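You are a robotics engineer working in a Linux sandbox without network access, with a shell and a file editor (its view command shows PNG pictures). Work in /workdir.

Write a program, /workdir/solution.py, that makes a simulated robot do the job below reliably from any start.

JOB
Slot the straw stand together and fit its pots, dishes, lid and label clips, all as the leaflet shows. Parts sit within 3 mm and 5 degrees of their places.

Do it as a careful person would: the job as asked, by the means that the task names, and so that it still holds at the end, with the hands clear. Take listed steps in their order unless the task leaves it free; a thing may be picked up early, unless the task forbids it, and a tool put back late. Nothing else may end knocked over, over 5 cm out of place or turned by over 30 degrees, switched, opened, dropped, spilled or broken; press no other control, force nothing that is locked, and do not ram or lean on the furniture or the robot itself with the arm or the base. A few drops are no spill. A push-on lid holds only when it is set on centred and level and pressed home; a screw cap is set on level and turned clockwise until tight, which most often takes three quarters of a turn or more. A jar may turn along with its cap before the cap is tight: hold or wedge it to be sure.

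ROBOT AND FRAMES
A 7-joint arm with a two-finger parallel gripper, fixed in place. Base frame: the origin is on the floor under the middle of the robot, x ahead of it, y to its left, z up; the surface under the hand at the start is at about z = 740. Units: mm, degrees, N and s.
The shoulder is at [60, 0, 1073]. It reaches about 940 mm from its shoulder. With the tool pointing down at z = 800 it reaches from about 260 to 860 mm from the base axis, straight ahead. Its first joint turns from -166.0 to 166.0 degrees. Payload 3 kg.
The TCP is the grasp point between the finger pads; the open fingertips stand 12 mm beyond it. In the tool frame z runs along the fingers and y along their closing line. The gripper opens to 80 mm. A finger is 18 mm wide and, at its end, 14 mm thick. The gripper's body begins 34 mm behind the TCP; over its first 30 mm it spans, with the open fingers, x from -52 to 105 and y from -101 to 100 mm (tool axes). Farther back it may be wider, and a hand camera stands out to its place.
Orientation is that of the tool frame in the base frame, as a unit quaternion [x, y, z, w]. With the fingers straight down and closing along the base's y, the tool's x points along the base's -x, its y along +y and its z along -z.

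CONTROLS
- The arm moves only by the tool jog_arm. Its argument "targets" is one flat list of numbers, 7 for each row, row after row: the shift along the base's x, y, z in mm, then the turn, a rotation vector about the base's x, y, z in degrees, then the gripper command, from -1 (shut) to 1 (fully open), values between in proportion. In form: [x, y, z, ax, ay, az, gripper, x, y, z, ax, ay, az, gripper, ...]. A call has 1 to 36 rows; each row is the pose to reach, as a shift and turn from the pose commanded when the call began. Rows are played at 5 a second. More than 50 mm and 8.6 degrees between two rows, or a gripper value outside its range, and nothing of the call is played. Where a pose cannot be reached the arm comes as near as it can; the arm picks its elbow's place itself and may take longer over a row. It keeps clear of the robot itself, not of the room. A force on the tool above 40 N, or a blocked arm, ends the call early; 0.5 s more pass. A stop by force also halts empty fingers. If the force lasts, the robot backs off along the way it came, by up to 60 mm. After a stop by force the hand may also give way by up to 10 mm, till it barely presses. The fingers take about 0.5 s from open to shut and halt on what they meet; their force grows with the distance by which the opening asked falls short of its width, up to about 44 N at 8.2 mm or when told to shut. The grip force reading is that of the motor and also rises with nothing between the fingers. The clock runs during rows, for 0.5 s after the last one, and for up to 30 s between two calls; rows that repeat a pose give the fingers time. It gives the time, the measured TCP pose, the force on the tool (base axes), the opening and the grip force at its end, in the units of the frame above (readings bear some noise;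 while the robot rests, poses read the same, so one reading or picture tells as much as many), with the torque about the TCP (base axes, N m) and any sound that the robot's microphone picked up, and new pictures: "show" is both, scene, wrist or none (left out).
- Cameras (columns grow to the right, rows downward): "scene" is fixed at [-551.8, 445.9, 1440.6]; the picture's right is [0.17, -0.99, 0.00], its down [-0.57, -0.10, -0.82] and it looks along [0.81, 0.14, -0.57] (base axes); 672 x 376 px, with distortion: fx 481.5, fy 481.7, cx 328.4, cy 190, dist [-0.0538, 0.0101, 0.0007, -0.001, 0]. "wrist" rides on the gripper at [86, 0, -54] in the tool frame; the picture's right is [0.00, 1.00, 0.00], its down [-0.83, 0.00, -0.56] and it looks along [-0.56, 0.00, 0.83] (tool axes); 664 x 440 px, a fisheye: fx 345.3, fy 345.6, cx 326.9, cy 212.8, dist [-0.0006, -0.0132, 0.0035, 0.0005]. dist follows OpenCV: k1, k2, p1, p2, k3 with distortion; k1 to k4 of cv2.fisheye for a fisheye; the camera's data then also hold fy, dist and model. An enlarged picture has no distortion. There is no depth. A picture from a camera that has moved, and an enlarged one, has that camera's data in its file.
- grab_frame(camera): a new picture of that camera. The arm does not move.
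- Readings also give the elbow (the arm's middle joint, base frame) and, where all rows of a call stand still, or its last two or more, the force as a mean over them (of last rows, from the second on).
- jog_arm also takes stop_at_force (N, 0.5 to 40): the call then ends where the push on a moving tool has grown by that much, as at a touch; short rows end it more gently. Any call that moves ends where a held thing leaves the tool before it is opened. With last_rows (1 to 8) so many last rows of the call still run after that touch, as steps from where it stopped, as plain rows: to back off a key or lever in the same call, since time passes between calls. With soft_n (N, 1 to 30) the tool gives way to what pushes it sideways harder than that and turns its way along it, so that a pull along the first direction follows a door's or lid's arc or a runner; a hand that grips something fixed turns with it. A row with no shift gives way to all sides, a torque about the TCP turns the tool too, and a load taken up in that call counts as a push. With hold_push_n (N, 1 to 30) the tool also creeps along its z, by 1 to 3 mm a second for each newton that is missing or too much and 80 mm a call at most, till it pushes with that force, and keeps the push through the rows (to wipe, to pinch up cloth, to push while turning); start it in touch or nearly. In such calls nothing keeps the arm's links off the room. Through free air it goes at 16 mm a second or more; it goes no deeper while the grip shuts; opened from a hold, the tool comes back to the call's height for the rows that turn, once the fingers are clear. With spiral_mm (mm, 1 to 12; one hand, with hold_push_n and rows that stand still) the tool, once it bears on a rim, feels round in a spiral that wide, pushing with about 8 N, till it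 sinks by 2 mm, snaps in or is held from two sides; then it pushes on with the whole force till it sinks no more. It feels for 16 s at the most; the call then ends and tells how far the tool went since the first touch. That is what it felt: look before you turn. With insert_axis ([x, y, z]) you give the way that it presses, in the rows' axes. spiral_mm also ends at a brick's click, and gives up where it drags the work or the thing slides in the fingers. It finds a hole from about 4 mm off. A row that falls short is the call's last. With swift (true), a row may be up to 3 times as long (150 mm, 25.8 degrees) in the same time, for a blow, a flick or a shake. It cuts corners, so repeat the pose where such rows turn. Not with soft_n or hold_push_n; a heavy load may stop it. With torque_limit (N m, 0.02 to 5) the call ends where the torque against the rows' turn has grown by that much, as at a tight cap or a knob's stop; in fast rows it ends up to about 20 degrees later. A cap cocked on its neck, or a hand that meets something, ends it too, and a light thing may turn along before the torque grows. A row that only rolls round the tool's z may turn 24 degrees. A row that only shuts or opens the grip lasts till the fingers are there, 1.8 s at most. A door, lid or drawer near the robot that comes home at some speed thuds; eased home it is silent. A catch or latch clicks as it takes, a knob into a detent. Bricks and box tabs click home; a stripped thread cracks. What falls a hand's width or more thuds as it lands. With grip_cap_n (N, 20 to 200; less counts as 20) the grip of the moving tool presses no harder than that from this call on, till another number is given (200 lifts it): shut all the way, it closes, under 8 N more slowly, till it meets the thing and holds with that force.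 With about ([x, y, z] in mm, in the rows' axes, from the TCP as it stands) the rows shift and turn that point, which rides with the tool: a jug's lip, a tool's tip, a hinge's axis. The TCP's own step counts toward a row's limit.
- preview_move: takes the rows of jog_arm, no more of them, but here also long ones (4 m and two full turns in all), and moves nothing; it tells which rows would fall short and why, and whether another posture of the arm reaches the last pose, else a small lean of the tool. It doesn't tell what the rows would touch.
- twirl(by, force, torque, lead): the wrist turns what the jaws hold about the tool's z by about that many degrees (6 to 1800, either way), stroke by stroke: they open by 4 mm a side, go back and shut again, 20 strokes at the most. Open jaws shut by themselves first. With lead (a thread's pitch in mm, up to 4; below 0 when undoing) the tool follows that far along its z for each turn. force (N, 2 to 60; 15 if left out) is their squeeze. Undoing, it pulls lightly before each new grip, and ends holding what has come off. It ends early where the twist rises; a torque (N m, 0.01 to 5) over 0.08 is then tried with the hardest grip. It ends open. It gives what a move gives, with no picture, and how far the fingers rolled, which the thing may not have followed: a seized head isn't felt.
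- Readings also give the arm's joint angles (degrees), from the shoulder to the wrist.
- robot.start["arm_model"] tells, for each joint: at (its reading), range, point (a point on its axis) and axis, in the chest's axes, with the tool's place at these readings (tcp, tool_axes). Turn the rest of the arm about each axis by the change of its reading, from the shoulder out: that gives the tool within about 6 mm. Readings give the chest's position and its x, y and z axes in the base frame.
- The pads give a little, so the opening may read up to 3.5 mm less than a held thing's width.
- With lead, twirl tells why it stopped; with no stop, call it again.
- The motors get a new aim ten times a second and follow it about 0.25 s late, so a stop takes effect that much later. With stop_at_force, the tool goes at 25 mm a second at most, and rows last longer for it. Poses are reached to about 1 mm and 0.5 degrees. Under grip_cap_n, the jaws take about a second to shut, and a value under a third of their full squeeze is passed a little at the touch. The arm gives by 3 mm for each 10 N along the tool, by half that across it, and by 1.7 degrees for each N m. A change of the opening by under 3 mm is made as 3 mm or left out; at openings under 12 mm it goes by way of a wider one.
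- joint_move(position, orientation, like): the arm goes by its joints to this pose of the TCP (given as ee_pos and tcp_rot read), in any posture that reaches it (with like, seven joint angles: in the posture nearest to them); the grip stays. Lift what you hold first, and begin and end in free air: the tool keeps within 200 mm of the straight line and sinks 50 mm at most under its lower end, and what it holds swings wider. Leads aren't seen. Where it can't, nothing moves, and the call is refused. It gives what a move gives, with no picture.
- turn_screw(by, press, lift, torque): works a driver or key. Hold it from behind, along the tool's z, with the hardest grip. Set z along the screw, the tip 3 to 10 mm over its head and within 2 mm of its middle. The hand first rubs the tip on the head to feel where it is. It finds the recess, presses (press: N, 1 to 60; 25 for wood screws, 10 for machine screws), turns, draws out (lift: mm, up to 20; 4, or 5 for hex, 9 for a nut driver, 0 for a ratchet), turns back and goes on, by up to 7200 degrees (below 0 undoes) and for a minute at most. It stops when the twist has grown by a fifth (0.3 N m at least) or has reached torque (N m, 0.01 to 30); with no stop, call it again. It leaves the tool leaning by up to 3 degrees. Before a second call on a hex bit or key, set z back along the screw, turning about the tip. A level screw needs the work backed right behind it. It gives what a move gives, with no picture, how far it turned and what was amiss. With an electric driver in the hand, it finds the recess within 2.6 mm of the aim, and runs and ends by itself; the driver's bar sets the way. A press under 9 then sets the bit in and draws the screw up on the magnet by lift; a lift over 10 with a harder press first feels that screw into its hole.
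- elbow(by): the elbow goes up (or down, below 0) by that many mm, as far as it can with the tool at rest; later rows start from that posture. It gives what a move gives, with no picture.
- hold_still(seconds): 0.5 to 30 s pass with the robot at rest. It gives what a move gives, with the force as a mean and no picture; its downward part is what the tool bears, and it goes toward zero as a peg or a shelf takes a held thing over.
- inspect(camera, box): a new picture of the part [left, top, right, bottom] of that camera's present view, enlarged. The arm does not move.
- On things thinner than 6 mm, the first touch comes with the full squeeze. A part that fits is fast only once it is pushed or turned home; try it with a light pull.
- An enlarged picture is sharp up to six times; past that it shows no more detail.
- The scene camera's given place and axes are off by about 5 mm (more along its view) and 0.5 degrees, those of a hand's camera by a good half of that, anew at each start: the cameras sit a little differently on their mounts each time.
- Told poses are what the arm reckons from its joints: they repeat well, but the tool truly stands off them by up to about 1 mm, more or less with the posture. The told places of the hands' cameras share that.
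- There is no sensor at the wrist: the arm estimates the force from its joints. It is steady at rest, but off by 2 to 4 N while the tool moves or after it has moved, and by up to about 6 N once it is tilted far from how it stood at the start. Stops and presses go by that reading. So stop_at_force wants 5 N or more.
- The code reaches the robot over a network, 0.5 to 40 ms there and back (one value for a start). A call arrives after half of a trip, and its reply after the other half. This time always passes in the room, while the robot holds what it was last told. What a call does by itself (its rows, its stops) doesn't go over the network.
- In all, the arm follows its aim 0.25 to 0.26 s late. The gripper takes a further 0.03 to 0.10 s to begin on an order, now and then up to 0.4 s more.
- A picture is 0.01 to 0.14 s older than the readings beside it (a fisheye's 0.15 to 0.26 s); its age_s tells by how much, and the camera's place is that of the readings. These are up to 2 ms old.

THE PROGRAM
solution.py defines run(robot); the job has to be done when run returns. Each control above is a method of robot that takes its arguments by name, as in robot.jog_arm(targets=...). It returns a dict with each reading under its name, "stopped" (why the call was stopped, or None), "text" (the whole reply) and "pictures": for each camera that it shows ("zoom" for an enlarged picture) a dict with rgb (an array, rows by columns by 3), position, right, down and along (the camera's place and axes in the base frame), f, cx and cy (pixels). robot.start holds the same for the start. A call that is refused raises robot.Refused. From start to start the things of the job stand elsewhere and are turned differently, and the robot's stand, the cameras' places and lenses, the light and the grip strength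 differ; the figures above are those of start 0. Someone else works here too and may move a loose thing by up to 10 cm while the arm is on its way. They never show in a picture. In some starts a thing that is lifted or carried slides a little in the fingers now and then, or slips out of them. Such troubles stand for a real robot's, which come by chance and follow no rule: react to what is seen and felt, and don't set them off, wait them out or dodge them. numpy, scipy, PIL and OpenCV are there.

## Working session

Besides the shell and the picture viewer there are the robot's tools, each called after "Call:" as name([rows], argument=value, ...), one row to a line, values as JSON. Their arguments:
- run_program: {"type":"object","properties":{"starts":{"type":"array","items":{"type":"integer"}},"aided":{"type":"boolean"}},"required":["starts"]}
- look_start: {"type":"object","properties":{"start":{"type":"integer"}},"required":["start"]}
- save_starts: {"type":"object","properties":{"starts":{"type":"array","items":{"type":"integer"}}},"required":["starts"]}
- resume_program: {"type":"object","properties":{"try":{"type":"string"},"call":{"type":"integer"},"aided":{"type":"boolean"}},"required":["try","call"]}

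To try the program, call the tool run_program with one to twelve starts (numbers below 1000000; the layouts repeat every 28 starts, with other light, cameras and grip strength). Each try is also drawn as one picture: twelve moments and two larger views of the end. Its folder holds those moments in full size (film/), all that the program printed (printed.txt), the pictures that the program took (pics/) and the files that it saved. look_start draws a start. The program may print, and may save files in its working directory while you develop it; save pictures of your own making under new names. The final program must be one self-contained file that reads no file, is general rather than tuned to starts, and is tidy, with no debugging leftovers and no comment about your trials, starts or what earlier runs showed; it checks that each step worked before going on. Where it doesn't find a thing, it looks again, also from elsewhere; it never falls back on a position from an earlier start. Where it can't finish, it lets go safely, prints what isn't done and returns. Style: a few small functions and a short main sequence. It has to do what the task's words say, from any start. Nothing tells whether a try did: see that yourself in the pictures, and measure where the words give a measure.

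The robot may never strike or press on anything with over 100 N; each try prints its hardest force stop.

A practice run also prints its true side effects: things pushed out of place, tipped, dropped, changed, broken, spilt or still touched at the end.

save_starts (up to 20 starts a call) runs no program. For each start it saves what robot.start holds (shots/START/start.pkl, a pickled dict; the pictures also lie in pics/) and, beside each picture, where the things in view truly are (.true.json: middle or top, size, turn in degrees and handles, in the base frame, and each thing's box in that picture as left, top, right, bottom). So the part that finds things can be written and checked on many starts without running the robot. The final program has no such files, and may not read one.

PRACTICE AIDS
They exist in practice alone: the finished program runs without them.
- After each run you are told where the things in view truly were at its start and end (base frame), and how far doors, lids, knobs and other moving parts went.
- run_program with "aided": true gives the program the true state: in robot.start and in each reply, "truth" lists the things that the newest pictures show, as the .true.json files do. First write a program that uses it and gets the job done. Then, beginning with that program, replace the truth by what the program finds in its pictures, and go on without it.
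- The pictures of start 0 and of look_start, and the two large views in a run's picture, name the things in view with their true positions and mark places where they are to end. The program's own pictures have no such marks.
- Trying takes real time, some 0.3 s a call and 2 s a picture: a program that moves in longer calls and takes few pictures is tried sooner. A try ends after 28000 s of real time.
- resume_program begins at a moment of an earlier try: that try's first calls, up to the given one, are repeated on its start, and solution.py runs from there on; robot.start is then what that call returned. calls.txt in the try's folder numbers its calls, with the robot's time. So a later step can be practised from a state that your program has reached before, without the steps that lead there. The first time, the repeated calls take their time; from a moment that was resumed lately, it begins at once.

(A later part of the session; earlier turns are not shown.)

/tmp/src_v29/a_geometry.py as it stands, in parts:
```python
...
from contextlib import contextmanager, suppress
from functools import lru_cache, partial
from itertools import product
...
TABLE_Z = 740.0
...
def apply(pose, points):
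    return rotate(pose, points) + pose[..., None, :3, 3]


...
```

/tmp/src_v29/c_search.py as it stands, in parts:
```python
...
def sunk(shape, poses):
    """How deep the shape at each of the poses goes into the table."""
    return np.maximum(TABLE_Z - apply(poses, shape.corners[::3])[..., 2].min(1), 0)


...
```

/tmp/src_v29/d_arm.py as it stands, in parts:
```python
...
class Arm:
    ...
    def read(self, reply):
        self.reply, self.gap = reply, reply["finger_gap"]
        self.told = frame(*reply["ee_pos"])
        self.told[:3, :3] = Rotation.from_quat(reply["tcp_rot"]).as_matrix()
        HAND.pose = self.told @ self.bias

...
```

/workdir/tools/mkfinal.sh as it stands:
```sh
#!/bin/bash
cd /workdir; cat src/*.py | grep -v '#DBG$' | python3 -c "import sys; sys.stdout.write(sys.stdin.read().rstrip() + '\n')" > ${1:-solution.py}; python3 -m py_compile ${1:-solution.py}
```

Call:
run_program(starts=[4005,4035,4064,4094,4124,4154,4183,4213,4242,4272,4301,4331], aided=true)

```text
start 4005: the program ran to its end; ended at 630 s after 337 calls; force stops 0; side effects: none; picture: runs/038_start4005/film.png
truly, at the start (base frame, mm): stand base middle [548.0, 436.0, 749.0], turned -43.0 degrees; cross panel middle [365.0, 700.0, 798.0], turned -23.0 degrees; low slotted board middle [677.0, 196.0, 766.0], turned -35.0 degrees; cross panel middle [413.0, 679.0, 798.0], turned -23.0 degrees; medium slotted board middle [707.0, 239.0, 781.0], turned -35.0 degrees; cross panel middle [461.0, 658.0, 798.0], turned -23.0 degrees; tall slotted board middle [737.0, 281.0, 808.0], turned -35.0 degrees; green straw pot middle [295.0, 519.0, 790.0], turned -55.0 degrees; sugar dish middle [722.0, 474.0, 763.0], turned -95.0 degrees; green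 label clip middle [239.0, 606.0, 757.0], turned -154.0 degrees; yellow straw pot middle [301.0, 824.0, 790.0], turned -102.0 degrees; sugar dish middle [364.0, 384.0, 763.0], turned 173.0 degrees; yellow label clip middle [209.0, 685.0, 757.0], turned 62.0 degrees; dish lid middle [436.0, 330.0, 754.0], turned 65.0 degrees; panel rest middle [413.0, 679.0, 751.0], turned 67.0 degrees
truly, at the end (base frame, mm): stand base middle [546.0, 435.0, 749.0], turned -44.0 degrees; cross panel middle [546.0, 435.0, 798.0], turned -44.0 degrees; low slotted board middle [509.0, 395.0, 776.0], turned -44.0 degrees; cross panel middle [485.0, 493.0, 798.0], turned -44.0 degrees; medium slotted board middle [541.0, 429.0, 791.0], turned -44.0 degrees; cross panel middle [607.0, 377.0, 798.0], turned -44.0 degrees; tall slotted board middle [584.0, 474.0, 818.0], turned -44.0 degrees; green straw pot middle [531.0, 480.0, 808.0], turned -44.0 degrees; sugar dish middle [555.0, 383.0, 781.0], turned -43.0 degrees; green label clip middle [554.0, 502.0, 883.0], turned -44.0 degrees; yellow straw pot middle [593.0, 422.0, 808.0], turned -43.0 degrees; sugar dish middle [495.0, 441.0, 781.0], turned 137.0 degrees; yellow label clip middle [615.0, 444.0, 883.0], turned -44.0 degrees; dish lid middle [495.0, 442.0, 811.0], turned 137.0 degrees; board rest middle [707.0, 239.0, 751.0], turned -35.0 degrees; panel rest middle [414.0, 678.0, 751.0], turned 66.0 degrees

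start 4035: the program ran to its end; ended at 672 s after 348 calls; force stops 0; side effects: none; picture: runs/038_start4035/film.png
truly, at the start (base frame, mm): stand base middle [577.0, 435.0, 749.0], turned 52.0 degrees; cross panel middle [305.0, 586.0, 798.0], turned -38.0 degrees; low slotted board middle [750.0, 162.0, 766.0], turned -33.0 degrees; cross panel middle [346.0, 554.0, 798.0], turned -38.0 degrees; medium slotted board middle [778.0, 205.0, 781.0], turned -33.0 degrees; cross panel middle [388.0, 522.0, 798.0], turned -38.0 degrees; tall slotted board middle [806.0, 249.0, 808.0], turned -33.0 degrees; green straw pot middle [140.0, 639.0, 790.0], turned -29.0 degrees; sugar dish middle [674.0, 38.0, 763.0], turned -103.0 degrees; green label clip middle [196.0, 571.0, 757.0], turned 48.0 degrees; yellow straw pot middle [414.0, 327.0, 790.0], turned 59.0 degrees; sugar dish middle [601.0, 177.0, 763.0], turned -176.0 degrees; yellow label clip middle [506.0, 586.0, 757.0], turned -80.0 degrees; dish lid middle [495.0, 245.0, 754.0], turned 6.0 degrees; panel rest middle [346.0, 554.0, 751.0], turned 52.0 degrees
truly, at the end (base frame, mm): stand base middle [573.0, 437.0, 749.0], turned 52.0 degrees; cross panel middle [573.0, 437.0, 798.0], turned -128.0 degrees; low slotted board middle [531.0, 470.0, 776.0], turned 52.0 degrees; cross panel middle [625.0, 503.0, 798.0], turned -128.0 degrees; medium slotted board middle [567.0, 442.0, 791.0], turned -128.0 degrees; cross panel middle [522.0, 371.0, 798.0], turned -128.0 degrees; tall slotted board middle [616.0, 404.0, 818.0], turned 52.0 degrees; green straw pot middle [616.0, 456.0, 808.0], turned 52.0 degrees; sugar dish middle [523.0, 423.0, 781.0], turned -128.0 degrees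; green label clip middle [642.0, 437.0, 883.0], turned 52.0 degrees; yellow straw pot middle [565.0, 390.0, 808.0], turned -128.0 degrees; sugar dish middle [575.0, 490.0, 781.0], turned 52.0 degrees; yellow label clip middle [591.0, 371.0, 883.0], turned -128.0 degrees; dish lid middle [576.0, 489.0, 811.0], turned -128.0 degrees; board rest middle [778.0, 205.0, 751.0], turned -33.0 degrees; panel rest middle [347.0, 554.0, 751.0], turned 52.0 degrees

start 4064: the program did not end by itself; ended at 30 s after 22 calls; force stops 0; side effects: none; picture: runs/038_start4064/film.png
truly, at the start (base frame, mm): stand base middle [534.0, 453.0, 749.0], turned -92.0 degrees; cross panel middle [292.0, 646.0, 798.0], turned -43.0 degrees; low slotted board middle [719.0, 241.0, 766.0], turned -61.0 degrees; cross panel middle [330.0, 610.0, 798.0], turned -43.0 degrees; medium slotted board middle [765.0, 266.0, 781.0], turned -61.0 degrees; cross panel middle [368.0, 575.0, 798.0], turned -43.0 degrees; tall slotted board middle [810.0, 291.0, 808.0], turned -61.0 degrees; green straw pot middle [187.0, 666.0, 790.0], turned -28.0 degrees; sugar dish middle [477.0, 240.0, 763.0], turned -174.0 degrees; green label clip middle [282.0, 497.0, 757.0], turned -63.0 degrees; yellow straw pot middle [380.0, 342.0, 790.0], turned -142.0 degrees; sugar dish middle [674.0, 80.0, 763.0], turned 37.0 degrees; yellow label clip middle [291.0, 384.0, 757.0], turned -72.0 degrees; dish lid middle [616.0, 177.0, 754.0], turned -9.0 degrees; panel rest middle [330.0, 610.0, 751.0], turned 47.0 degrees
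truly, at the end (base frame, mm): stand base middle [534.0, 453.0, 749.0], turned -92.0 degrees; cross panel middle [292.0, 646.0, 798.0], turned -43.0 degrees; low slotted board middle [719.0, 241.0, 766.0], turned -61.0 degrees; cross panel middle [330.0, 610.0, 798.0], turned -43.0 degrees; medium slotted board middle [765.0, 266.0, 781.0], turned -61.0 degrees; cross panel middle [368.0, 575.0, 798.0], turned -43.0 degrees; tall slotted board middle [810.0, 291.0, 808.0], turned -61.0 degrees; green straw pot middle [187.0, 666.0, 790.0], turned -28.0 degrees; sugar dish middle [477.0, 240.0, 763.0], turned -174.0 degrees; green label clip middle [282.0, 497.0, 757.0], turned -63.0 degrees; yellow straw pot middle [380.0, 342.0, 790.0], turned -142.0 degrees; sugar dish middle [674.0, 80.0, 763.0], turned 37.0 degrees; yellow label clip middle [291.0, 384.0, 757.0], turned -72.0 degrees; dish lid middle [616.0, 177.0, 754.0], turned -9.0 degrees

start 4094: the program ran to its end; ended at 679 s after 361 calls; force stops 0; side effects: none; picture: runs/038_start4094/film.png
truly, at the start (base frame, mm): stand base middle [552.0, 358.0, 749.0], turned 140.0 degrees; cross panel middle [416.0, 633.0, 798.0], turned -58.0 degrees; low slotted board middle [757.0, 211.0, 766.0], turned -29.0 degrees; cross panel middle [444.0, 589.0, 798.0], turned -58.0 degrees; medium slotted board middle [783.0, 256.0, 781.0], turned -29.0 degrees; cross panel middle [471.0, 545.0, 798.0], turned -58.0 degrees; tall slotted board middle [809.0, 301.0, 808.0], turned -29.0 degrees; green straw pot middle [178.0, 623.0, 790.0], turned -160.0 degrees; sugar dish middle [431.0, 267.0, 763.0], turned 54.0 degrees; green label clip middle [250.0, 724.0, 757.0], turned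 -146.0 degrees; yellow straw pot middle [305.0, 466.0, 790.0], turned -101.0 degrees; sugar dish middle [697.0, 114.0, 763.0], turned -149.0 degrees; yellow label clip middle [321.0, 763.0, 757.0], turned -91.0 degrees; dish lid middle [362.0, 340.0, 754.0], turned -131.0 degrees
truly, at the end (base frame, mm): stand base middle [550.0, 355.0, 749.0], turned 139.0 degrees; cross panel middle [550.0, 355.0, 798.0], turned -41.0 degrees; low slotted board middle [514.0, 314.0, 776.0], turned -41.0 degrees; cross panel middle [486.0, 410.0, 798.0], turned -41.0 degrees; medium slotted board middle [544.0, 349.0, 791.0], turned -41.0 degrees; cross panel middle [613.0, 300.0, 798.0], turned -41.0 degrees; tall slotted board middle [585.0, 396.0, 818.0], turned -41.0 degrees; green straw pot middle [533.0, 399.0, 808.0], turned 139.0 degrees; sugar dish middle [561.0, 303.0, 781.0], turned -41.0 degrees; green label clip middle [554.0, 423.0, 883.0], turned 139.0 degrees; yellow straw pot middle [596.0, 344.0, 808.0], turned -41.0 degrees; sugar dish middle [497.0, 359.0, 781.0], turned 139.0 degrees; yellow label clip middle [617.0, 368.0, 883.0], turned 139.0 degrees; dish lid middle [498.0, 358.0, 811.0], turned -41.0 degrees; board rest middle [783.0, 256.0, 751.0], turned -29.0 degrees; panel rest middle [444.0, 589.0, 751.0], turned 32.0 degrees

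start 4124: the program ran to its end; ended at 672 s after 349 calls; force stops 0; side effects: none; picture: runs/038_start4124/film.png
truly, at the start (base frame, mm): stand base middle [577.0, 420.0, 749.0], turned 64.0 degrees; cross panel middle [363.0, 695.0, 798.0], turned -45.0 degrees; low slotted board middle [718.0, 182.0, 766.0], turned -22.0 degrees; cross panel middle [400.0, 658.0, 798.0], turned -45.0 degrees; medium slotted board middle [737.0, 230.0, 781.0], turned -22.0 degrees; cross panel middle [436.0, 621.0, 798.0], turned -45.0 degrees; tall slotted board middle [757.0, 278.0, 808.0], turned -22.0 degrees; green straw pot middle [290.0, 445.0, 790.0], turned 157.0 degrees; sugar dish middle [414.0, 307.0, 763.0], turned 139.0 degrees; green label clip middle [329.0, 566.0, 757.0], turned -149.0 degrees; yellow straw pot middle [161.0, 585.0, 790.0], turned -65.0 degrees; sugar dish middle [534.0, 197.0, 763.0], turned 53.0 degrees; yellow label clip middle [230.0, 697.0, 757.0], turned 80.0 degrees; dish lid middle [365.0, 368.0, 754.0], turned -130.0 degrees; panel rest middle [400.0, 658.0, 751.0], turned 45.0 degrees
truly, at the end (base frame, mm): stand base middle [575.0, 422.0, 749.0], turned 63.0 degrees; cross panel middle [574.0, 422.0, 798.0], turned -117.0 degrees; low slotted board middle [526.0, 446.0, 776.0], turned -117.0 degrees; cross panel middle [612.0, 497.0, 798.0], turned -117.0 degrees; medium slotted board middle [567.0, 426.0, 791.0], turned -117.0 degrees; cross panel middle [537.0, 347.0, 798.0], turned -117.0 degrees; tall slotted board middle [623.0, 398.0, 818.0], turned -117.0 degrees; green straw pot middle [614.0, 450.0, 808.0], turned -117.0 degrees; sugar dish middle [527.0, 398.0, 781.0], turned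 -117.0 degrees; green label clip middle [642.0, 436.0, 883.0], turned -117.0 degrees; yellow straw pot middle [576.0, 375.0, 808.0], turned -117.0 degrees; sugar dish middle [565.0, 472.0, 781.0], turned -117.0 degrees; yellow label clip middle [604.0, 361.0, 883.0], turned 64.0 degrees; dish lid middle [566.0, 472.0, 811.0], turned -116.0 degrees; board rest middle [738.0, 231.0, 751.0], turned -23.0 degrees

start 4154: the program ran to its end; ended at 1259 s after 629 calls; force stops 0; side effects: none; picture: runs/038_start4154/film.png
truly, at the start (base frame, mm): stand base middle [631.0, 354.0, 749.0], turned -46.0 degrees; cross panel middle [449.0, 565.0, 798.0], turned -50.0 degrees; low slotted board middle [749.0, 48.0, 766.0], turned -39.0 degrees; cross panel middle [483.0, 525.0, 798.0], turned -50.0 degrees; medium slotted board middle [782.0, 88.0, 781.0], turned -39.0 degrees; cross panel middle [516.0, 485.0, 798.0], turned -50.0 degrees; tall slotted board middle [815.0, 129.0, 808.0], turned -39.0 degrees; green straw pot middle [370.0, 389.0, 790.0], turned 153.0 degrees; sugar dish middle [607.0, 176.0, 763.0], turned 93.0 degrees; green label clip middle [492.0, 313.0, 757.0], turned -172.0 degrees; yellow straw pot middle [357.0, 605.0, 790.0], turned 81.0 degrees; sugar dish middle [732.0, 467.0, 763.0], turned -68.0 degrees; yellow label clip middle [332.0, 698.0, 757.0], turned -116.0 degrees; dish lid middle [652.0, 529.0, 754.0], turned -24.0 degrees; panel rest middle [483.0, 525.0, 751.0], turned 40.0 degrees
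truly, at the end (base frame, mm): stand base middle [626.0, 350.0, 749.0], turned -47.0 degrees; cross panel middle [626.0, 350.0, 798.0], turned 133.0 degrees; low slotted board middle [666.0, 386.0, 776.0], turned 133.0 degrees; cross panel middle [684.0, 288.0, 798.0], turned 133.0 degrees; medium slotted board middle [632.0, 355.0, 791.0], turned 133.0 degrees; cross panel middle [569.0, 411.0, 798.0], turned 133.0 degrees; tall slotted board middle [587.0, 313.0, 818.0], turned 133.0 degrees; green straw pot middle [638.0, 303.0, 808.0], turned 133.0 degrees; sugar dish middle [678.0, 341.0, 781.0], turned -48.0 degrees; green label clip middle [616.0, 282.0, 883.0], turned 133.0 degrees; yellow straw pot middle [581.0, 365.0, 808.0], turned 133.0 degrees; sugar dish middle [620.0, 402.0, 781.0], turned 133.0 degrees; yellow label clip middle [558.0, 344.0, 883.0], turned 133.0 degrees; dish lid middle [677.0, 340.0, 811.0], turned 132.0 degrees; panel rest middle [483.0, 525.0, 751.0], turned 40.0 degrees

start 4183: the program ran to its end; ended at 1137 s after 523 calls; force stops 0; side effects: none; picture: runs/038_start4183/film.png
truly, at the start (base frame, mm): stand base middle [619.0, 269.0, 749.0], turned 6.0 degrees; cross panel middle [400.0, 450.0, 798.0], turned -35.0 degrees; low slotted board middle [726.0, 16.0, 766.0], turned -51.0 degrees; cross panel middle [442.0, 419.0, 798.0], turned -35.0 degrees; medium slotted board middle [767.0, 49.0, 781.0], turned -51.0 degrees; cross panel middle [485.0, 389.0, 798.0], turned -35.0 degrees; tall slotted board middle [807.0, 82.0, 808.0], turned -51.0 degrees; green straw pot middle [311.0, 269.0, 790.0], turned -24.0 degrees; sugar dish middle [531.0, 21.0, 763.0], turned 169.0 degrees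; green label clip middle [403.0, 566.0, 757.0], turned -128.0 degrees; yellow straw pot middle [235.0, 451.0, 790.0], turned 157.0 degrees; sugar dish middle [658.0, -57.0, 763.0], turned -157.0 degrees; yellow label clip middle [298.0, 687.0, 757.0], turned 133.0 degrees; dish lid middle [414.0, 152.0, 754.0], turned 30.0 degrees
truly, at the end (base frame, mm): stand base middle [619.0, 264.0, 749.0], turned 6.0 degrees; cross panel middle [619.0, 264.0, 798.0], turned 6.0 degrees; low slotted board middle [625.0, 210.0, 776.0], turned 6.0 degrees; cross panel middle [536.0, 255.0, 798.0], turned 6.0 degrees; medium slotted board middle [620.0, 256.0, 791.0], turned -174.0 degrees; cross panel middle [703.0, 273.0, 798.0], turned 6.0 degrees; tall slotted board middle [614.0, 318.0, 818.0], turned 6.0 degrees; green straw pot middle [575.0, 282.0, 808.0], turned 6.0 degrees; sugar dish middle [664.0, 237.0, 781.0], turned -174.0 degrees; green label clip middle [572.0, 314.0, 883.0], turned -174.0 degrees; yellow straw pot middle [659.0, 291.0, 808.0], turned -174.0 degrees; sugar dish middle [580.0, 229.0, 781.0], turned 5.0 degrees; yellow label clip middle [655.0, 322.0, 883.0], turned 6.0 degrees; dish lid middle [581.0, 228.0, 811.0], turned -175.0 degrees; panel rest middle [441.0, 420.0, 751.0], turned 54.0 degrees; board rest middle [767.0, 49.0, 751.0], turned -51.0 degrees

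start 4213: the program ran to its end; ended at 687 s after 347 calls; force stops 0; side effects: none; picture: runs/038_start4213/film.png
truly, at the start (base frame, mm): stand base middle [634.0, 315.0, 749.0], turned -151.0 degrees; cross panel middle [377.0, 500.0, 798.0], turned -45.0 degrees; low slotted board middle [717.0, 39.0, 766.0], turned -77.0 degrees; cross panel middle [414.0, 463.0, 798.0], turned -45.0 degrees; medium slotted board middle [768.0, 51.0, 781.0], turned -77.0 degrees; cross panel middle [451.0, 426.0, 798.0], turned -45.0 degrees; tall slotted board middle [819.0, 63.0, 808.0], turned -77.0 degrees; green straw pot middle [409.0, 259.0, 790.0], turned 115.0 degrees; sugar dish middle [496.0, 384.0, 763.0], turned 34.0 degrees; green label clip middle [582.0, 477.0, 757.0], turned -138.0 degrees; yellow straw pot middle [258.0, 436.0, 790.0], turned -120.0 degrees; sugar dish middle [584.0, 104.0, 763.0], turned -121.0 degrees; yellow label clip middle [364.0, 349.0, 757.0], turned -20.0 degrees; dish lid middle [497.0, 178.0, 754.0], turned -58.0 degrees; panel rest middle [414.0, 463.0, 751.0], turned 45.0 degrees
truly, at the end (base frame, mm): stand base middle [638.0, 311.0, 749.0], turned -152.0 degrees; cross panel middle [637.0, 310.0, 798.0], turned -152.0 degrees; low slotted board middle [612.0, 358.0, 776.0], turned 28.0 degrees; cross panel middle [712.0, 349.0, 798.0], turned -152.0 degrees; medium slotted board middle [634.0, 317.0, 791.0], turned -152.0 degrees; cross panel middle [563.0, 271.0, 798.0], turned -152.0 degrees; tall slotted board middle [663.0, 263.0, 818.0], turned -152.0 degrees; green straw pot middle [685.0, 310.0, 808.0], turned -152.0 degrees; sugar dish middle [586.0, 319.0, 781.0], turned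 -152.0 degrees; green label clip middle [699.0, 281.0, 883.0], turned 28.0 degrees; yellow straw pot middle [610.0, 272.0, 808.0], turned -152.0 degrees; sugar dish middle [659.0, 357.0, 781.0], turned 28.0 degrees; yellow label clip middle [625.0, 243.0, 883.0], turned 28.0 degrees; dish lid middle [659.0, 357.0, 811.0], turned -151.0 degrees; board rest middle [768.0, 51.0, 751.0], turned -77.0 degrees; panel rest middle [413.0, 463.0, 751.0], turned 45.0 degrees

start 4242: the program ran to its end; ended at 700 s after 367 calls; force stops 0; side effects: none; picture: runs/038_start4242/film.png
truly, at the start (base frame, mm): stand base middle [576.0, 464.0, 749.0], turned -40.0 degrees; cross panel middle [378.0, 692.0, 798.0], turned -41.0 degrees; low slotted board middle [747.0, 207.0, 766.0], turned -11.0 degrees; cross panel middle [417.0, 658.0, 798.0], turned -41.0 degrees; medium slotted board middle [757.0, 258.0, 781.0], turned -11.0 degrees; cross panel middle [456.0, 624.0, 798.0], turned -41.0 degrees; tall slotted board middle [767.0, 309.0, 808.0], turned -11.0 degrees; green straw pot middle [310.0, 458.0, 790.0], turned -31.0 degrees; sugar dish middle [491.0, 335.0, 763.0], turned -29.0 degrees; green label clip middle [361.0, 527.0, 757.0], turned -65.0 degrees; yellow straw pot middle [206.0, 810.0, 790.0], turned -16.0 degrees; sugar dish middle [590.0, 189.0, 763.0], turned -104.0 degrees; yellow label clip middle [234.0, 527.0, 757.0], turned 147.0 degrees; dish lid middle [390.0, 336.0, 754.0], turned -30.0 degrees; panel rest middle [417.0, 658.0, 751.0], turned 49.0 degrees
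truly, at the end (base frame, mm): stand base middle [574.0, 461.0, 749.0], turned -39.0 degrees; cross panel middle [574.0, 462.0, 798.0], turned -39.0 degrees; low slotted board middle [539.0, 420.0, 776.0], turned -39.0 degrees; cross panel middle [509.0, 515.0, 798.0], turned -39.0 degrees; medium slotted board middle [568.0, 455.0, 791.0], turned -39.0 degrees; cross panel middle [639.0, 408.0, 798.0], turned -39.0 degrees; tall slotted board middle [608.0, 503.0, 818.0], turned -39.0 degrees; green straw pot middle [556.0, 506.0, 808.0], turned 141.0 degrees; sugar dish middle [586.0, 411.0, 781.0], turned -40.0 degrees; green label clip middle [574.0, 531.0, 883.0], turned -39.0 degrees; yellow straw pot middle [620.0, 453.0, 808.0], turned -39.0 degrees; sugar dish middle [522.0, 464.0, 781.0], turned -39.0 degrees; yellow label clip middle [639.0, 478.0, 883.0], turned 141.0 degrees; dish lid middle [521.0, 464.0, 811.0], turned -39.0 degrees; board rest middle [757.0, 258.0, 751.0], turned -11.0 degrees; panel rest middle [416.0, 659.0, 751.0], turned 50.0 degrees

start 4272: the program ran to its end; ended at 605 s after 324 calls; force stops 0; side effects: none; picture: runs/038_start4272/film.png
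truly, at the start (base frame, mm): stand base middle [479.0, 458.0, 749.0], turned 35.0 degrees; cross panel middle [278.0, 613.0, 798.0], turned -28.0 degrees; low slotted board middle [682.0, 215.0, 766.0], turned -16.0 degrees; cross panel middle [324.0, 588.0, 798.0], turned -28.0 degrees; medium slotted board middle [696.0, 265.0, 781.0], turned -16.0 degrees; cross panel middle [370.0, 564.0, 798.0], turned -28.0 degrees; tall slotted board middle [711.0, 315.0, 808.0], turned -16.0 degrees; green straw pot middle [246.0, 448.0, 790.0], turned -85.0 degrees; sugar dish middle [415.0, 223.0, 763.0], turned -95.0 degrees; green label clip middle [241.0, 701.0, 757.0], turned 152.0 degrees; yellow straw pot middle [147.0, 524.0, 790.0], turned -72.0 degrees; sugar dish middle [581.0, 40.0, 763.0], turned 134.0 degrees; yellow label clip middle [53.0, 613.0, 757.0], turned -156.0 degrees; dish lid middle [329.0, 361.0, 754.0], turned -14.0 degrees; panel rest middle [324.0, 588.0, 751.0], turned 62.0 degrees
truly, at the end (base frame, mm): stand base middle [481.0, 455.0, 749.0], turned 35.0 degrees; cross panel middle [481.0, 455.0, 798.0], turned 35.0 degrees; low slotted board middle [513.0, 411.0, 776.0], turned 36.0 degrees; cross panel middle [413.0, 406.0, 798.0], turned 35.0 degrees; medium slotted board middle [486.0, 448.0, 791.0], turned 35.0 degrees; cross panel middle [550.0, 503.0, 798.0], turned 35.0 degrees; tall slotted board middle [450.0, 499.0, 818.0], turned 35.0 degrees; green straw pot middle [434.0, 450.0, 808.0], turned 36.0 degrees; sugar dish middle [534.0, 454.0, 781.0], turned 36.0 degrees; green label clip middle [416.0, 474.0, 883.0], turned -145.0 degrees; yellow straw pot middle [502.0, 499.0, 808.0], turned -145.0 degrees; sugar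 dish middle [465.0, 405.0, 781.0], turned -144.0 degrees; yellow label clip middle [485.0, 524.0, 883.0], turned -145.0 degrees; dish lid middle [465.0, 406.0, 811.0], turned 36.0 degrees; panel rest middle [324.0, 588.0, 751.0], turned 63.0 degrees; leaflet middle [453.0, 885.0, 873.0], turned -33.0 degrees

start 4301: the program ran to its end; ended at 814 s after 408 calls; force stops 0; side effects: none; picture: runs/038_start4301/film.png
truly, at the start (base frame, mm): stand base middle [743.0, -77.0, 749.0], turned 34.0 degrees; cross panel middle [710.0, 205.0, 798.0], turned -87.0 degrees; low slotted board middle [645.0, -351.0, 766.0], turned -92.0 degrees; cross panel middle [713.0, 153.0, 798.0], turned -87.0 degrees; medium slotted board middle [697.0, -352.0, 781.0], turned -92.0 degrees; cross panel middle [716.0, 101.0, 798.0], turned -87.0 degrees; tall slotted board middle [749.0, -354.0, 808.0], turned -92.0 degrees; green straw pot middle [549.0, 103.0, 790.0], turned -82.0 degrees; sugar dish middle [548.0, -190.0, 763.0], turned -134.0 degrees; green label clip middle [575.0, 349.0, 757.0], turned 42.0 degrees; yellow straw pot middle [821.0, 343.0, 790.0], turned 53.0 degrees; sugar dish middle [845.0, -236.0, 763.0], turned 0.0 degrees; yellow label clip middle [833.0, 187.0, 757.0], turned 65.0 degrees; dish lid middle [556.0, -49.0, 754.0], turned -69.0 degrees; board rest middle [697.0, -352.0, 751.0], turned -92.0 degrees
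truly, at the end (base frame, mm): stand base middle [742.0, -74.0, 749.0], turned 34.0 degrees; cross panel middle [742.0, -75.0, 798.0], turned -146.0 degrees; low slotted board middle [711.0, -30.0, 776.0], turned -146.0 degrees; cross panel middle [811.0, -27.0, 798.0], turned -146.0 degrees; medium slotted board middle [737.0, -68.0, 791.0], turned -146.0 degrees; cross panel middle [672.0, -122.0, 798.0], turned -146.0 degrees; tall slotted board middle [772.0, -119.0, 818.0], turned 34.0 degrees; green straw pot middle [789.0, -69.0, 808.0], turned -145.0 degrees; sugar dish middle [758.0, -26.0, 781.0], turned 35.0 degrees; green label clip middle [807.0, -96.0, 883.0], turned -146.0 degrees; yellow straw pot middle [720.0, -117.0, 808.0], turned 35.0 degrees; sugar dish middle [689.0, -72.0, 781.0], turned -146.0 degrees; yellow label clip middle [738.0, -143.0, 883.0], turned 34.0 degrees; dish lid middle [758.0, -26.0, 811.0], turned -144.0 degrees; board rest middle [696.0, -352.0, 751.0], turned -92.0 degrees; panel rest middle [713.0, 153.0, 751.0], turned 3.0 degrees

start 4331: the program ran to its end; ended at 752 s after 390 calls; force stops 0; side effects: none; picture: runs/038_start4331/film.png
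truly, at the start (base frame, mm): stand base middle [497.0, 429.0, 749.0], turned -62.0 degrees; cross panel middle [281.0, 678.0, 798.0], turned -46.0 degrees; low slotted board middle [644.0, 225.0, 766.0], turned -45.0 degrees; cross panel middle [317.0, 641.0, 798.0], turned -46.0 degrees; medium slotted board middle [681.0, 262.0, 781.0], turned -45.0 degrees; cross panel middle [353.0, 604.0, 798.0], turned -46.0 degrees; tall slotted board middle [717.0, 299.0, 808.0], turned -45.0 degrees; green straw pot middle [263.0, 446.0, 790.0], turned 51.0 degrees; sugar dish middle [815.0, 419.0, 763.0], turned -162.0 degrees; green label clip middle [278.0, 794.0, 757.0], turned -48.0 degrees; yellow straw pot middle [154.0, 591.0, 790.0], turned -9.0 degrees; sugar dish middle [596.0, 151.0, 763.0], turned -147.0 degrees; yellow label clip middle [393.0, 707.0, 757.0], turned 153.0 degrees; dish lid middle [379.0, 296.0, 754.0], turned 33.0 degrees; board rest middle [681.0, 262.0, 751.0], turned -45.0 degrees; panel rest middle [317.0, 641.0, 751.0], turned 44.0 degrees
truly, at the end (base frame, mm): stand base middle [495.0, 428.0, 749.0], turned -62.0 degrees; cross panel middle [495.0, 428.0, 798.0], turned -62.0 degrees; low slotted board middle [447.0, 402.0, 776.0], turned -62.0 degrees; cross panel middle [456.0, 502.0, 798.0], turned -62.0 degrees; medium slotted board middle [488.0, 424.0, 791.0], turned -62.0 degrees; cross panel middle [534.0, 354.0, 798.0], turned -62.0 degrees; tall slotted board middle [543.0, 453.0, 818.0], turned -62.0 degrees; green straw pot middle [495.0, 475.0, 808.0], turned -62.0 degrees; sugar dish middle [487.0, 376.0, 781.0], turned 118.0 degrees; green label clip middle [523.0, 491.0, 883.0], turned -62.0 degrees; yellow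 straw pot middle [535.0, 401.0, 808.0], turned 118.0 degrees; sugar dish middle [448.0, 450.0, 781.0], turned 118.0 degrees; yellow label clip middle [562.0, 416.0, 883.0], turned 118.0 degrees; dish lid middle [449.0, 449.0, 811.0], turned -62.0 degrees; board rest middle [681.0, 262.0, 751.0], turned -44.0 degrees; panel rest middle [317.0, 641.0, 751.0], turned 44.0 degrees
```

```bash
cd /workdir; ls -la runs/038_start4064; cat runs/038_start4064/printed.txt | cut -c1-200 | head -30; tail -3 runs/038_start4064/calls.txt; grep -h VERDICT runs/038_*/printed.txt; ls -la --time-style=full-iso runs/038_*/printed.txt | awk '{print $7, $9}'
```

```text
total 1172
drwxr-xr-x   4 agent agent    4096 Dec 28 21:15 .
drwxr-xr-x 154 agent agent    4096 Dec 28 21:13 ..
-rw-r--r--   1 agent agent     425 Jan  1  1970 calls.txt
drwxr-xr-x   2 agent agent    4096 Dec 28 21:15 film
-rw-r--r--   1 agent agent 1083717 Jan  1  1970 film.png
drwxr-xr-x   2 agent agent    4096 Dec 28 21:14 pics
-rw-r--r--   1 agent agent       0 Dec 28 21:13 printed.txt
-rw-r--r--   1 agent agent   92076 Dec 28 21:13 solution.py
20 28.8 s jog_arm
21 29.8 s hold_still
22 29.8 s grab_frame
VERDICT listed 13/13 worst 1.4 mm (yellow label clip [1.4, 0.4, 0.0]) turn 1 tilt 0
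VERDICT listed 13/13 worst 1.7 mm (dish lid [-0.8, 1.3, 0.5]) turn 0 tilt 0
VERDICT listed 13/13 worst 1.3 mm (dish lid [0.8, -0.9, 0.5]) turn 0 tilt 0
VERDICT listed 13/13 worst 2.1 mm (sugar dish [2.0, -0.6, 0.0]) turn 1 tilt 0
VERDICT listed 13/13 worst 1.0 mm (low slotted board [-1.0, 0.2, 0.0]) turn 1 tilt 0
VERDICT listed 13/13 worst 1.1 mm (dish lid [0.4, -0.8, 0.5]) turn 1 tilt 0
VERDICT listed 13/13 worst 2.5 mm (green label clip [2.2, 1.1, 0.0]) turn 1 tilt 0
VERDICT listed 13/13 worst 2.2 mm (yellow label clip [-2.2, 0.1, 0.0]) turn 1 tilt 0
VERDICT listed 13/13 worst 1.2 mm (green label clip [-0.3, -1.2, 0.0]) turn 1 tilt 0
VERDICT listed 13/13 worst 2.0 mm (dish lid [1.9, 0.2, 0.5]) turn 2 tilt 0
VERDICT listed 13/13 worst 1.9 mm (dish lid [1.9, 0.2, 0.5]) turn 0 tilt 0
21:37:02.002550963 runs/038_start4005/printed.txt
21:40:32.426559838 runs/038_start4035/printed.txt
21:13:17.883153906 runs/038_start4064/printed.txt
21:40:51.822560656 runs/038_start4094/printed.txt
21:40:33.310559876 runs/038_start4124/printed.txt
21:54:40.870595624 runs/038_start4154/printed.txt
21:54:16.010594576 runs/038_start4183/printed.txt
21:40:26.514559589 runs/038_start4213/printed.txt
21:41:07.666561325 runs/038_start4242/printed.txt
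21:38:12.642553942 runs/038_start4272/printed.txt
21:44:01.098568640 runs/038_start4301/printed.txt
21:42:50.246565651 runs/038_start4331/printed.txt
```

```bash
cd /workdir && python3 - <<'E'
def sub(f,a,b):
    s=open(f).read(); assert s.count(a)==1,(f,a,s.count(a)); open(f,'w').write(s.replace(a,b))
sub('src/c_search.py','''    return np.maximum(TABLE_Z - apply(poses, shape.corners[::3])[..., 2].min(1), 0)
''','''    lowest = reduce(np.minimum, (poses[:, 2, :3] @ corner for corner in shape.corners[::3]))
    return np.maximum(TABLE_Z - poses[:, 2, 3] - lowest, 0)
''')
sub('src/a_geometry.py','from functools import lru_cache, partial','from functools import lru_cache, partial, reduce')
E
export OMP_NUM_THREADS=1; (timeout 400 python3 /tmp/mem.py 032_start3022 310 > /tmp/mem1.txt 2>&1 &); timeout 400 python3 /tmp/mem.py 038_start4064 999; tools/lg.sh '038_start4154' '038_start4183' '038_start4301' | grep -v "^ refresh" | cut -c1-125; sleep 100; awk '{m=$NF} /peak MB/ && m!=last {print; last=m}' /tmp/mem1.txt | cut -c1-120 | tail -12
```

```text
loaded 82
     search board rest [0.7] [756.  21. 740.] -111 peak MB 328
     search panel rest [0.6] [670.  66. 740.] -2 peak MB 328
     search base [0.97] [657.  44. 740.] -141 peak MB 339
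end 339
----- 038_start4154
 == panel fit 0.5 8 [18. 0. 66.] 0 [692. 51. 814. 169. -0. 5.] [675. 25. 814. 19. 0. 5.]
 EVENT call 71 t=171 5: the held thing left the tool [] [495.8, 536.6, 962.7] gap 0.0
panel: 5: the held thing left the tool
 TRUTH panel off [ 2. 51. 0.] at [485.0, 526.0, 798.0] yaw -50.0 tilt 0 believed 0 pic 20
 27 located panel 0.97 [484. 526.44 797.79 0.11] t=223
 == medium board fit 10.0 8 [40. 0. 63.] 26 [756. 5. 811. 136. 0. 0.] [667. 35. 821. -82. 0. -0.]
 EVENT call 179 t=366 4: the held thing left the tool [] [812.1, 63.2, 960.5] gap 0.0
medium board: 4: the held thing left the tool
 TRUTH medium board off [ 0. 1. -149.] at [782.0, 88.0, 781.0] yaw -39.0 tilt 0 believed 0 pic 46
 53 located medium board 0.99 [781.53 88.56 780.84 0.27] t=425
 == medium board fit 10.0 8 [40. 0. 63.] 26 [756. 5. 811. 136. -0. -0.] [667. 35. 821. -82. 0. 0.]
 lowered [-0.89 1.04 29.64 -0.46 -0.4 -0.18] F [0.1, -1.0, 7.9] gap 7.5
 pressed [-1.09 -0.97 23.43 0.45 -0.04 0.08] F [3.5, 0.5, 2.4] gap 7.5
 == dish stopover 1.0 7.6 40 [ 0. 0. 45.] 0 [817. 35. 785. -12. 0. -10.] [582. 74. 785. -74. 0. -10.]
 == lid stopover 1.0 7.4 17 [ 0. 0. 28.] 0 [794. 42. 768. 174. 0. 5.] [582. 74. 768. -74. 0. 5.]
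 89 in hand lid 0.85 [ 0.85 0.13 1.89 -0.05 -0.07 0.3 ] t=787
 == lid fit 3.6 17 [ 0. 0. 28.] 0 [584. 74. 768. 135. -0. 10.] [707. 29. 824. 15. 0. 10.]
 lowered [ 1.52 1.94 14.72 0.03 -0.07 0.29] F [3.1, 0.3, 1.8] gap 16.7 13:
 pressed [ 3.22 2.04 8.52 0.68 -0.18 0.15] F [3.9, 0.2, 2.5] gap 16.8 10:
 TRUTH lid held off [ 0. -2. 0.] at [678.0, 341.0, 844.0] yaw -52.0 tilt 22 believed 0 pic 94
 94 in hand lid 0.77 [-2.71 -0.14 4.69 0.35 7.9 -1.08] t=830
 TRUTH lid held off [-1. -7. 5.] at [673.0, 338.0, 849.0] yaw -54.0 tilt 15 believed 0 pic 95
 95 in hand lid 0.78 [ 3.26 0.97 -1.67 0.07 2.69 -0.71] t=833
 lowered [ 2.13 4.18 18.86 0.07 -0.4 0.18] F [-0.1, 0.6, 2.8] gap 16.7 10:
 pressed [ 4.13 2.98 17.57 -0.69 -0.32 0.18] F [0.0, -0.3, 3.7] gap 16.7 12:
 TRUTH lid held off [ 1. -6. 3.] at [675.0, 337.0, 848.0] yaw -54.0 tilt 26 believed 1 pic 97
 97 in hand lid 0.74 [16.83 -0.46 -6.42 -0.68 30.52 0.18] t=844
 TRUTH lid held off [0. 4. 1.] at [682.0, 344.0, 846.0] yaw -55.0 tilt 6 believed 1 pic 98
lid: the lid is out of sight
 106 located lid 0.87 [219.29 565.81 754.6 0.86] t=919
 == lid fit 3.6 17 [ 0. 0. 28.] 0 [589. 74. 768. 188. -0. 9.] [705. 29. 824. 14. 0. 10.]
 TRUTH lid held off [ 0. -2. -2.] at [678.0, 339.0, 918.0] yaw 129.0 tilt 5 believed 0 pic 109
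 109 in hand lid 0.97 [ 0.57 0.16 1.82 -1.9 -2.05 3.16] t=949
 TRUTH lid held off [-0. 0. 0.] at [678.0, 342.0, 845.0] yaw 132.0 tilt 3 believed 0 pic 110
 111 checked lid 0.92 [-0.05 0.15 0.58 -2.74 -0.89 -1.01] t=970
 == green clip fit 0.3 15 [ 0. 0. 28.] 0 [533. 36. 768. -28. -0. -5.] [623. 27. 894. -74. 0. -5.]
 114 in hand green clip 1.00 [-0.22 0.56 -4.26 -0.01 -0.75 -0.04] t=991
 == yellow clip fit 0.0 15 [ 0. 0. 28.] 0 [748. 69. 768. -5. 0. -0.] [605. 35. 894. 98. 0. 0.]
 EVENT call 507 t=1030 18: the held thing left the tool ['heard: thud'] [497.7, 431.1, 954.1] gap 2.0
yellow clip: 18: the held thing left the tool
 TRUTH yellow clip off [ 60. 64. -196.] at [415.0, 461.0, 747.0] yaw -47.0 tilt 90 believed 0 pic 119
 126 located yellow clip 0.98 [414.1 460.98 747.96 90.22] t=1081
 == yellow clip stopover 0.0 12.2 61 [ 0. -10. 1.] 0 [565. 53. 758. -10. 0. -5.] [571. 73. 757. 47. -0. -5.]
 EVENT call 542 t=1105 4: the held thing left the tool [] [402.6, 449.6, 782.9] gap 49.0
yellow clip: 4: the held thing left the tool
 136 located yellow clip 0.93 [413.37 462.65 747.81 90.51] t=1157
 == yellow clip stopover 0.0 12.2 61 [ 0. -10. 1.] 0 [567. 53. 758. -17. 0. -4.] [571. 73. 757. 47. -0. -5.]
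 == yellow clip stopover 1.0 15.0 61 [ 0. -13. 33.] 0 [595. 75. 760. 44. -0. 55.] [573. 73. 773. 47. -0. -35.]
 == yellow clip fit 0.0 15 [ 0. 0. 28.] 0 [582. 74. 768. -44. -0. -0.] [605. 35. 894. 98. 0. 0.]
The stand is built.
VERDICT listed 13/13 worst 1.0 mm (low slotted board [-1.0, 0.2, 0.0]) turn 1 tilt 0
----- 038_start4183
 == medium board fit 10.0 8 [40. 0. 63.] 26 [732. 1. 811. 128. -0. 0.] [654. 23. 821. 163. 0. -0.]
 EVENT call 132 t=261 7: the held thing left the tool ['heard: thud'] [750.7, 17.5, 967.3] gap 0.0
medium board: 7: the held thing left the tool
 TRUTH medium board off [ 25. 9. -160.] at [747.0, 35.0, 777.0] yaw -51.0 tilt 63 believed 0 pic 35
 search board rest [0.36] [622. -1. 740.] 90
 winding F [1.6, 0.2, -0.1] gap 80.0
 unwound F [0.2, 0.2, -0.8] gap 80.0
 42 located medium board 0.95 [745.62 35.08 776.59 63.68] t=323
 == medium board stopover 0.0 16.1 66 [-18. -13. 33.] 0 [703. 2. 788. 138. 29. 42.] [581. 81. 824. 69. 0. -45.]
 TRUTH medium board off [ -98. -125. -11.] at [254.0, 527.0, 744.0] yaw 155.0 tilt 90 believed 90 pic 46
 search medium board [0.19] [539. 75. 740.] -63
 == medium board stopover 1.0 26.9 8 [70. 0. 62.] 0 [559. 83. 912. -23. 0. -30.] [598. 69. 802. -69. 0. 60.]
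 47 measured medium board 0.41 [14.38 -2.01 89.97 -0. 0. 2.58] t=429
medium board: it is not where it was
 winding F [0.6, 1.3, 0.4] gap 80.0
 unwound F [0.9, 0.0, 0.0] gap 80.0
 55 located medium board 0.95 [252.96 526.82 743.77 89.88] t=488
 == medium board stopover 0.0 16.9 66 [ 62. -14. 33.] 0 [570. 76. 758. 79. 0. 45.] [580. 81. 904. 69. 0. -45.]
 == medium board stopover 1.0 27.3 8 [93. 0. 54.] 0 [564. 83. 935. -23. -0. -30.] [607. 67. 794. -67. 0. 60.]
 61 in hand medium board 1.00 [-1.93 0.49 -0.25 -0.16 -0.68 0.16] t=604
 == low board fit 5.8 8 [40. 0. 36.] 0 [692. -1. 784. 130. 0. 0.] [641. 20. 794. 166. 0. -0.]
 68 measured low board 1.00 [-3.57 -0.14 0.13 0. -0. 0.07] t=659
 EVENT call 280 t=667 8: the held thing left the tool ['heard: thud'] [699.4, -10.3, 938.0] gap 0.0
low board: 8: the held thing left the tool
 TRUTH low board off [ 74. 43. -155.] at [754.0, -9.0, 766.0] yaw -52.0 tilt 90 believed 0 pic 69
 76 located low board 0.99 [752.93 -8.23 765.74 90.14] t=721
 == low board stopover 0.0 14.2 36 [-62. -9. 18.] 0 [657. 4. 775. 124. 0. 45.] [580. 83. 904. 67. -0. -45.]
 == low board stopover 1.0 15.4 8 [-40. 0. 28.] 0 [592. 84. 882. -23. -0. 55.] [569. 80. 768. -80. 0. -35.]
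 == lid fit 1.5 17 [ 0. 0. 28.] 0 [384. 23. 768. -85. 0. 0.] [568. 24. 824. 72. -0. 0.]
 110 in hand lid 0.99 [ 0.03 0.75 0.12 -0.47 0.28 3.22] t=1047
 == yellow clip fit 0.0 15 [ 0. 0. 28.] 0 [727. 71. 768. 62. -0. 0.] [676. 28. 894. -22. 0. -0.]
The stand is built.
VERDICT listed 13/13 worst 1.1 mm (dish lid [0.4, -0.8, 0.5]) turn 1 tilt 0
----- 038_start4301
 == tall board fit 0.0 8 [-40. 0. 94.] 0 [757. -24. 842. -67. 0. 0.] [693. -12. 852. 46. -0. -0.]
 lowered [ 0.37 -0.94 41.85 0.28 -0.31 0.14] F [-0.8, -0.5, -0.2] gap 8.0 18:
 == green pot fit 0.7 40 [ 0. 0. 99.] 0 [499. 12. 839. -4. -0. 0.] [732. -5. 857. -50. 0. -0.]
 47 checked green pot 0.92 [-1.99 -0.46 -0.87 -0.72 1.3 0.59] t=398
 == yellow pot fit 5.1 3 [ 0. 24. 95.] 0 [822. 26. 835. 27. 0. -10.] [652. -9. 853. 43. -0. -10.]
 50 in hand yellow pot 0.91 [ 0.1 1.78 0.11 -0.97 0.32 0.44] t=420
 == dish stopover 1.0 9.4 3 [ 0. 16. 41.] 0 [814. -16. 781. 16. 0. -10.] [533. -23. 781. 53. 0. -10.]
 TRUTH dish off [ 14. -83. 0.] at [858.0, -319.0, 763.0] yaw -4.0 tilt 0 believed 0 pic 59
 59 measured dish 0.01 [ 0.01 1.41 -0.01 -0. -0. -0.21] t=514
dish: it is not where it was
 TRUTH dish off [ 84. 300. -18.] at [858.0, -319.0, 763.0] yaw -4.0 tilt 0 believed 0 pic 64
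 67 located dish 0.95 [ 857.54 -319.58 762.77 0.16] t=590
 == dish stopover 1.0 11.7 36 [-18. 0. 36.] 0 [842. -22. 776. 18. -0. -25.] [528. -23. 776. 53. 0. -25.]
 70 in hand dish 1.00 [ 1.59 0.03 -2.59 -0.03 1.77 0.1 ] t=631
 set down [-0. -0.45 2.34 0.31 0.24 -0.12] F [1.2, -0.7, -0.9] gap 35.7 10:
 == lid fit 1.5 17 [ 0. 0. 28.] 0 [497. -6. 768. 26. -0. 0.] [699. -2. 824. -54. 0. -0.]
 pressed [ 0.4 -0.28 -1.99 -0.22 -0.73 0.2 ] F [-0.3, 0.4, 0.5] gap 16.7 8:
 81 checked lid 0.77 [ 0.21 0.86 -2.51 -0.17 1.42 1.74] t=717
 82 checked lid 0.84 [ 1.17 0.49 -0.22 -2.73 -1.38 0.98] t=723
 == yellow clip fit 0.7 15 [ 0. 0. 28.] 0 [795. 14. 768. 51. -0. -10.] [691. -12. 894. 46. 0. -10.]
The stand is built.
VERDICT listed 13/13 worst 2.0 mm (dish lid [1.9, 0.2, 0.5]) turn 2 tilt 0
     search board rest [0.73] [783.  22. 740.] -127 peak MB 335
     search leaflet [0.69] [1033.   64.  740.] -5 peak MB 341
```

```bash
cd /workdir && cp -r src /tmp/src_v30 && tools/mkfinal.sh; python3 /tmp/lint.py; wc -l solution.py src/*.py; grep -n "DBG\|truth\|open(\|pickle" solution.py | head; free -m
```

```text
unused top {'run'}
unused attrs set()
170 functions; longest [(29, 'insert'), (26, 'leap'), (23, 'fit'), (20, 'locate'), (19, 'scores'), (19, '__init__')]
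long lines [133, 133, 127, 126, 125, 125, 125, 125]
[]
  1672 solution.py
   220 src/a_geometry.py
   250 src/b_vision.py
   158 src/c_search.py
   165 src/d_arm.py
   205 src/e_plan.py
   290 src/f_bench.py
   412 src/g_work.py
  3372 total
               total        used        free      shared  buff/cache   available
Mem:            3984         352        3347          13         527        3632
Swap:              0           0           0
```

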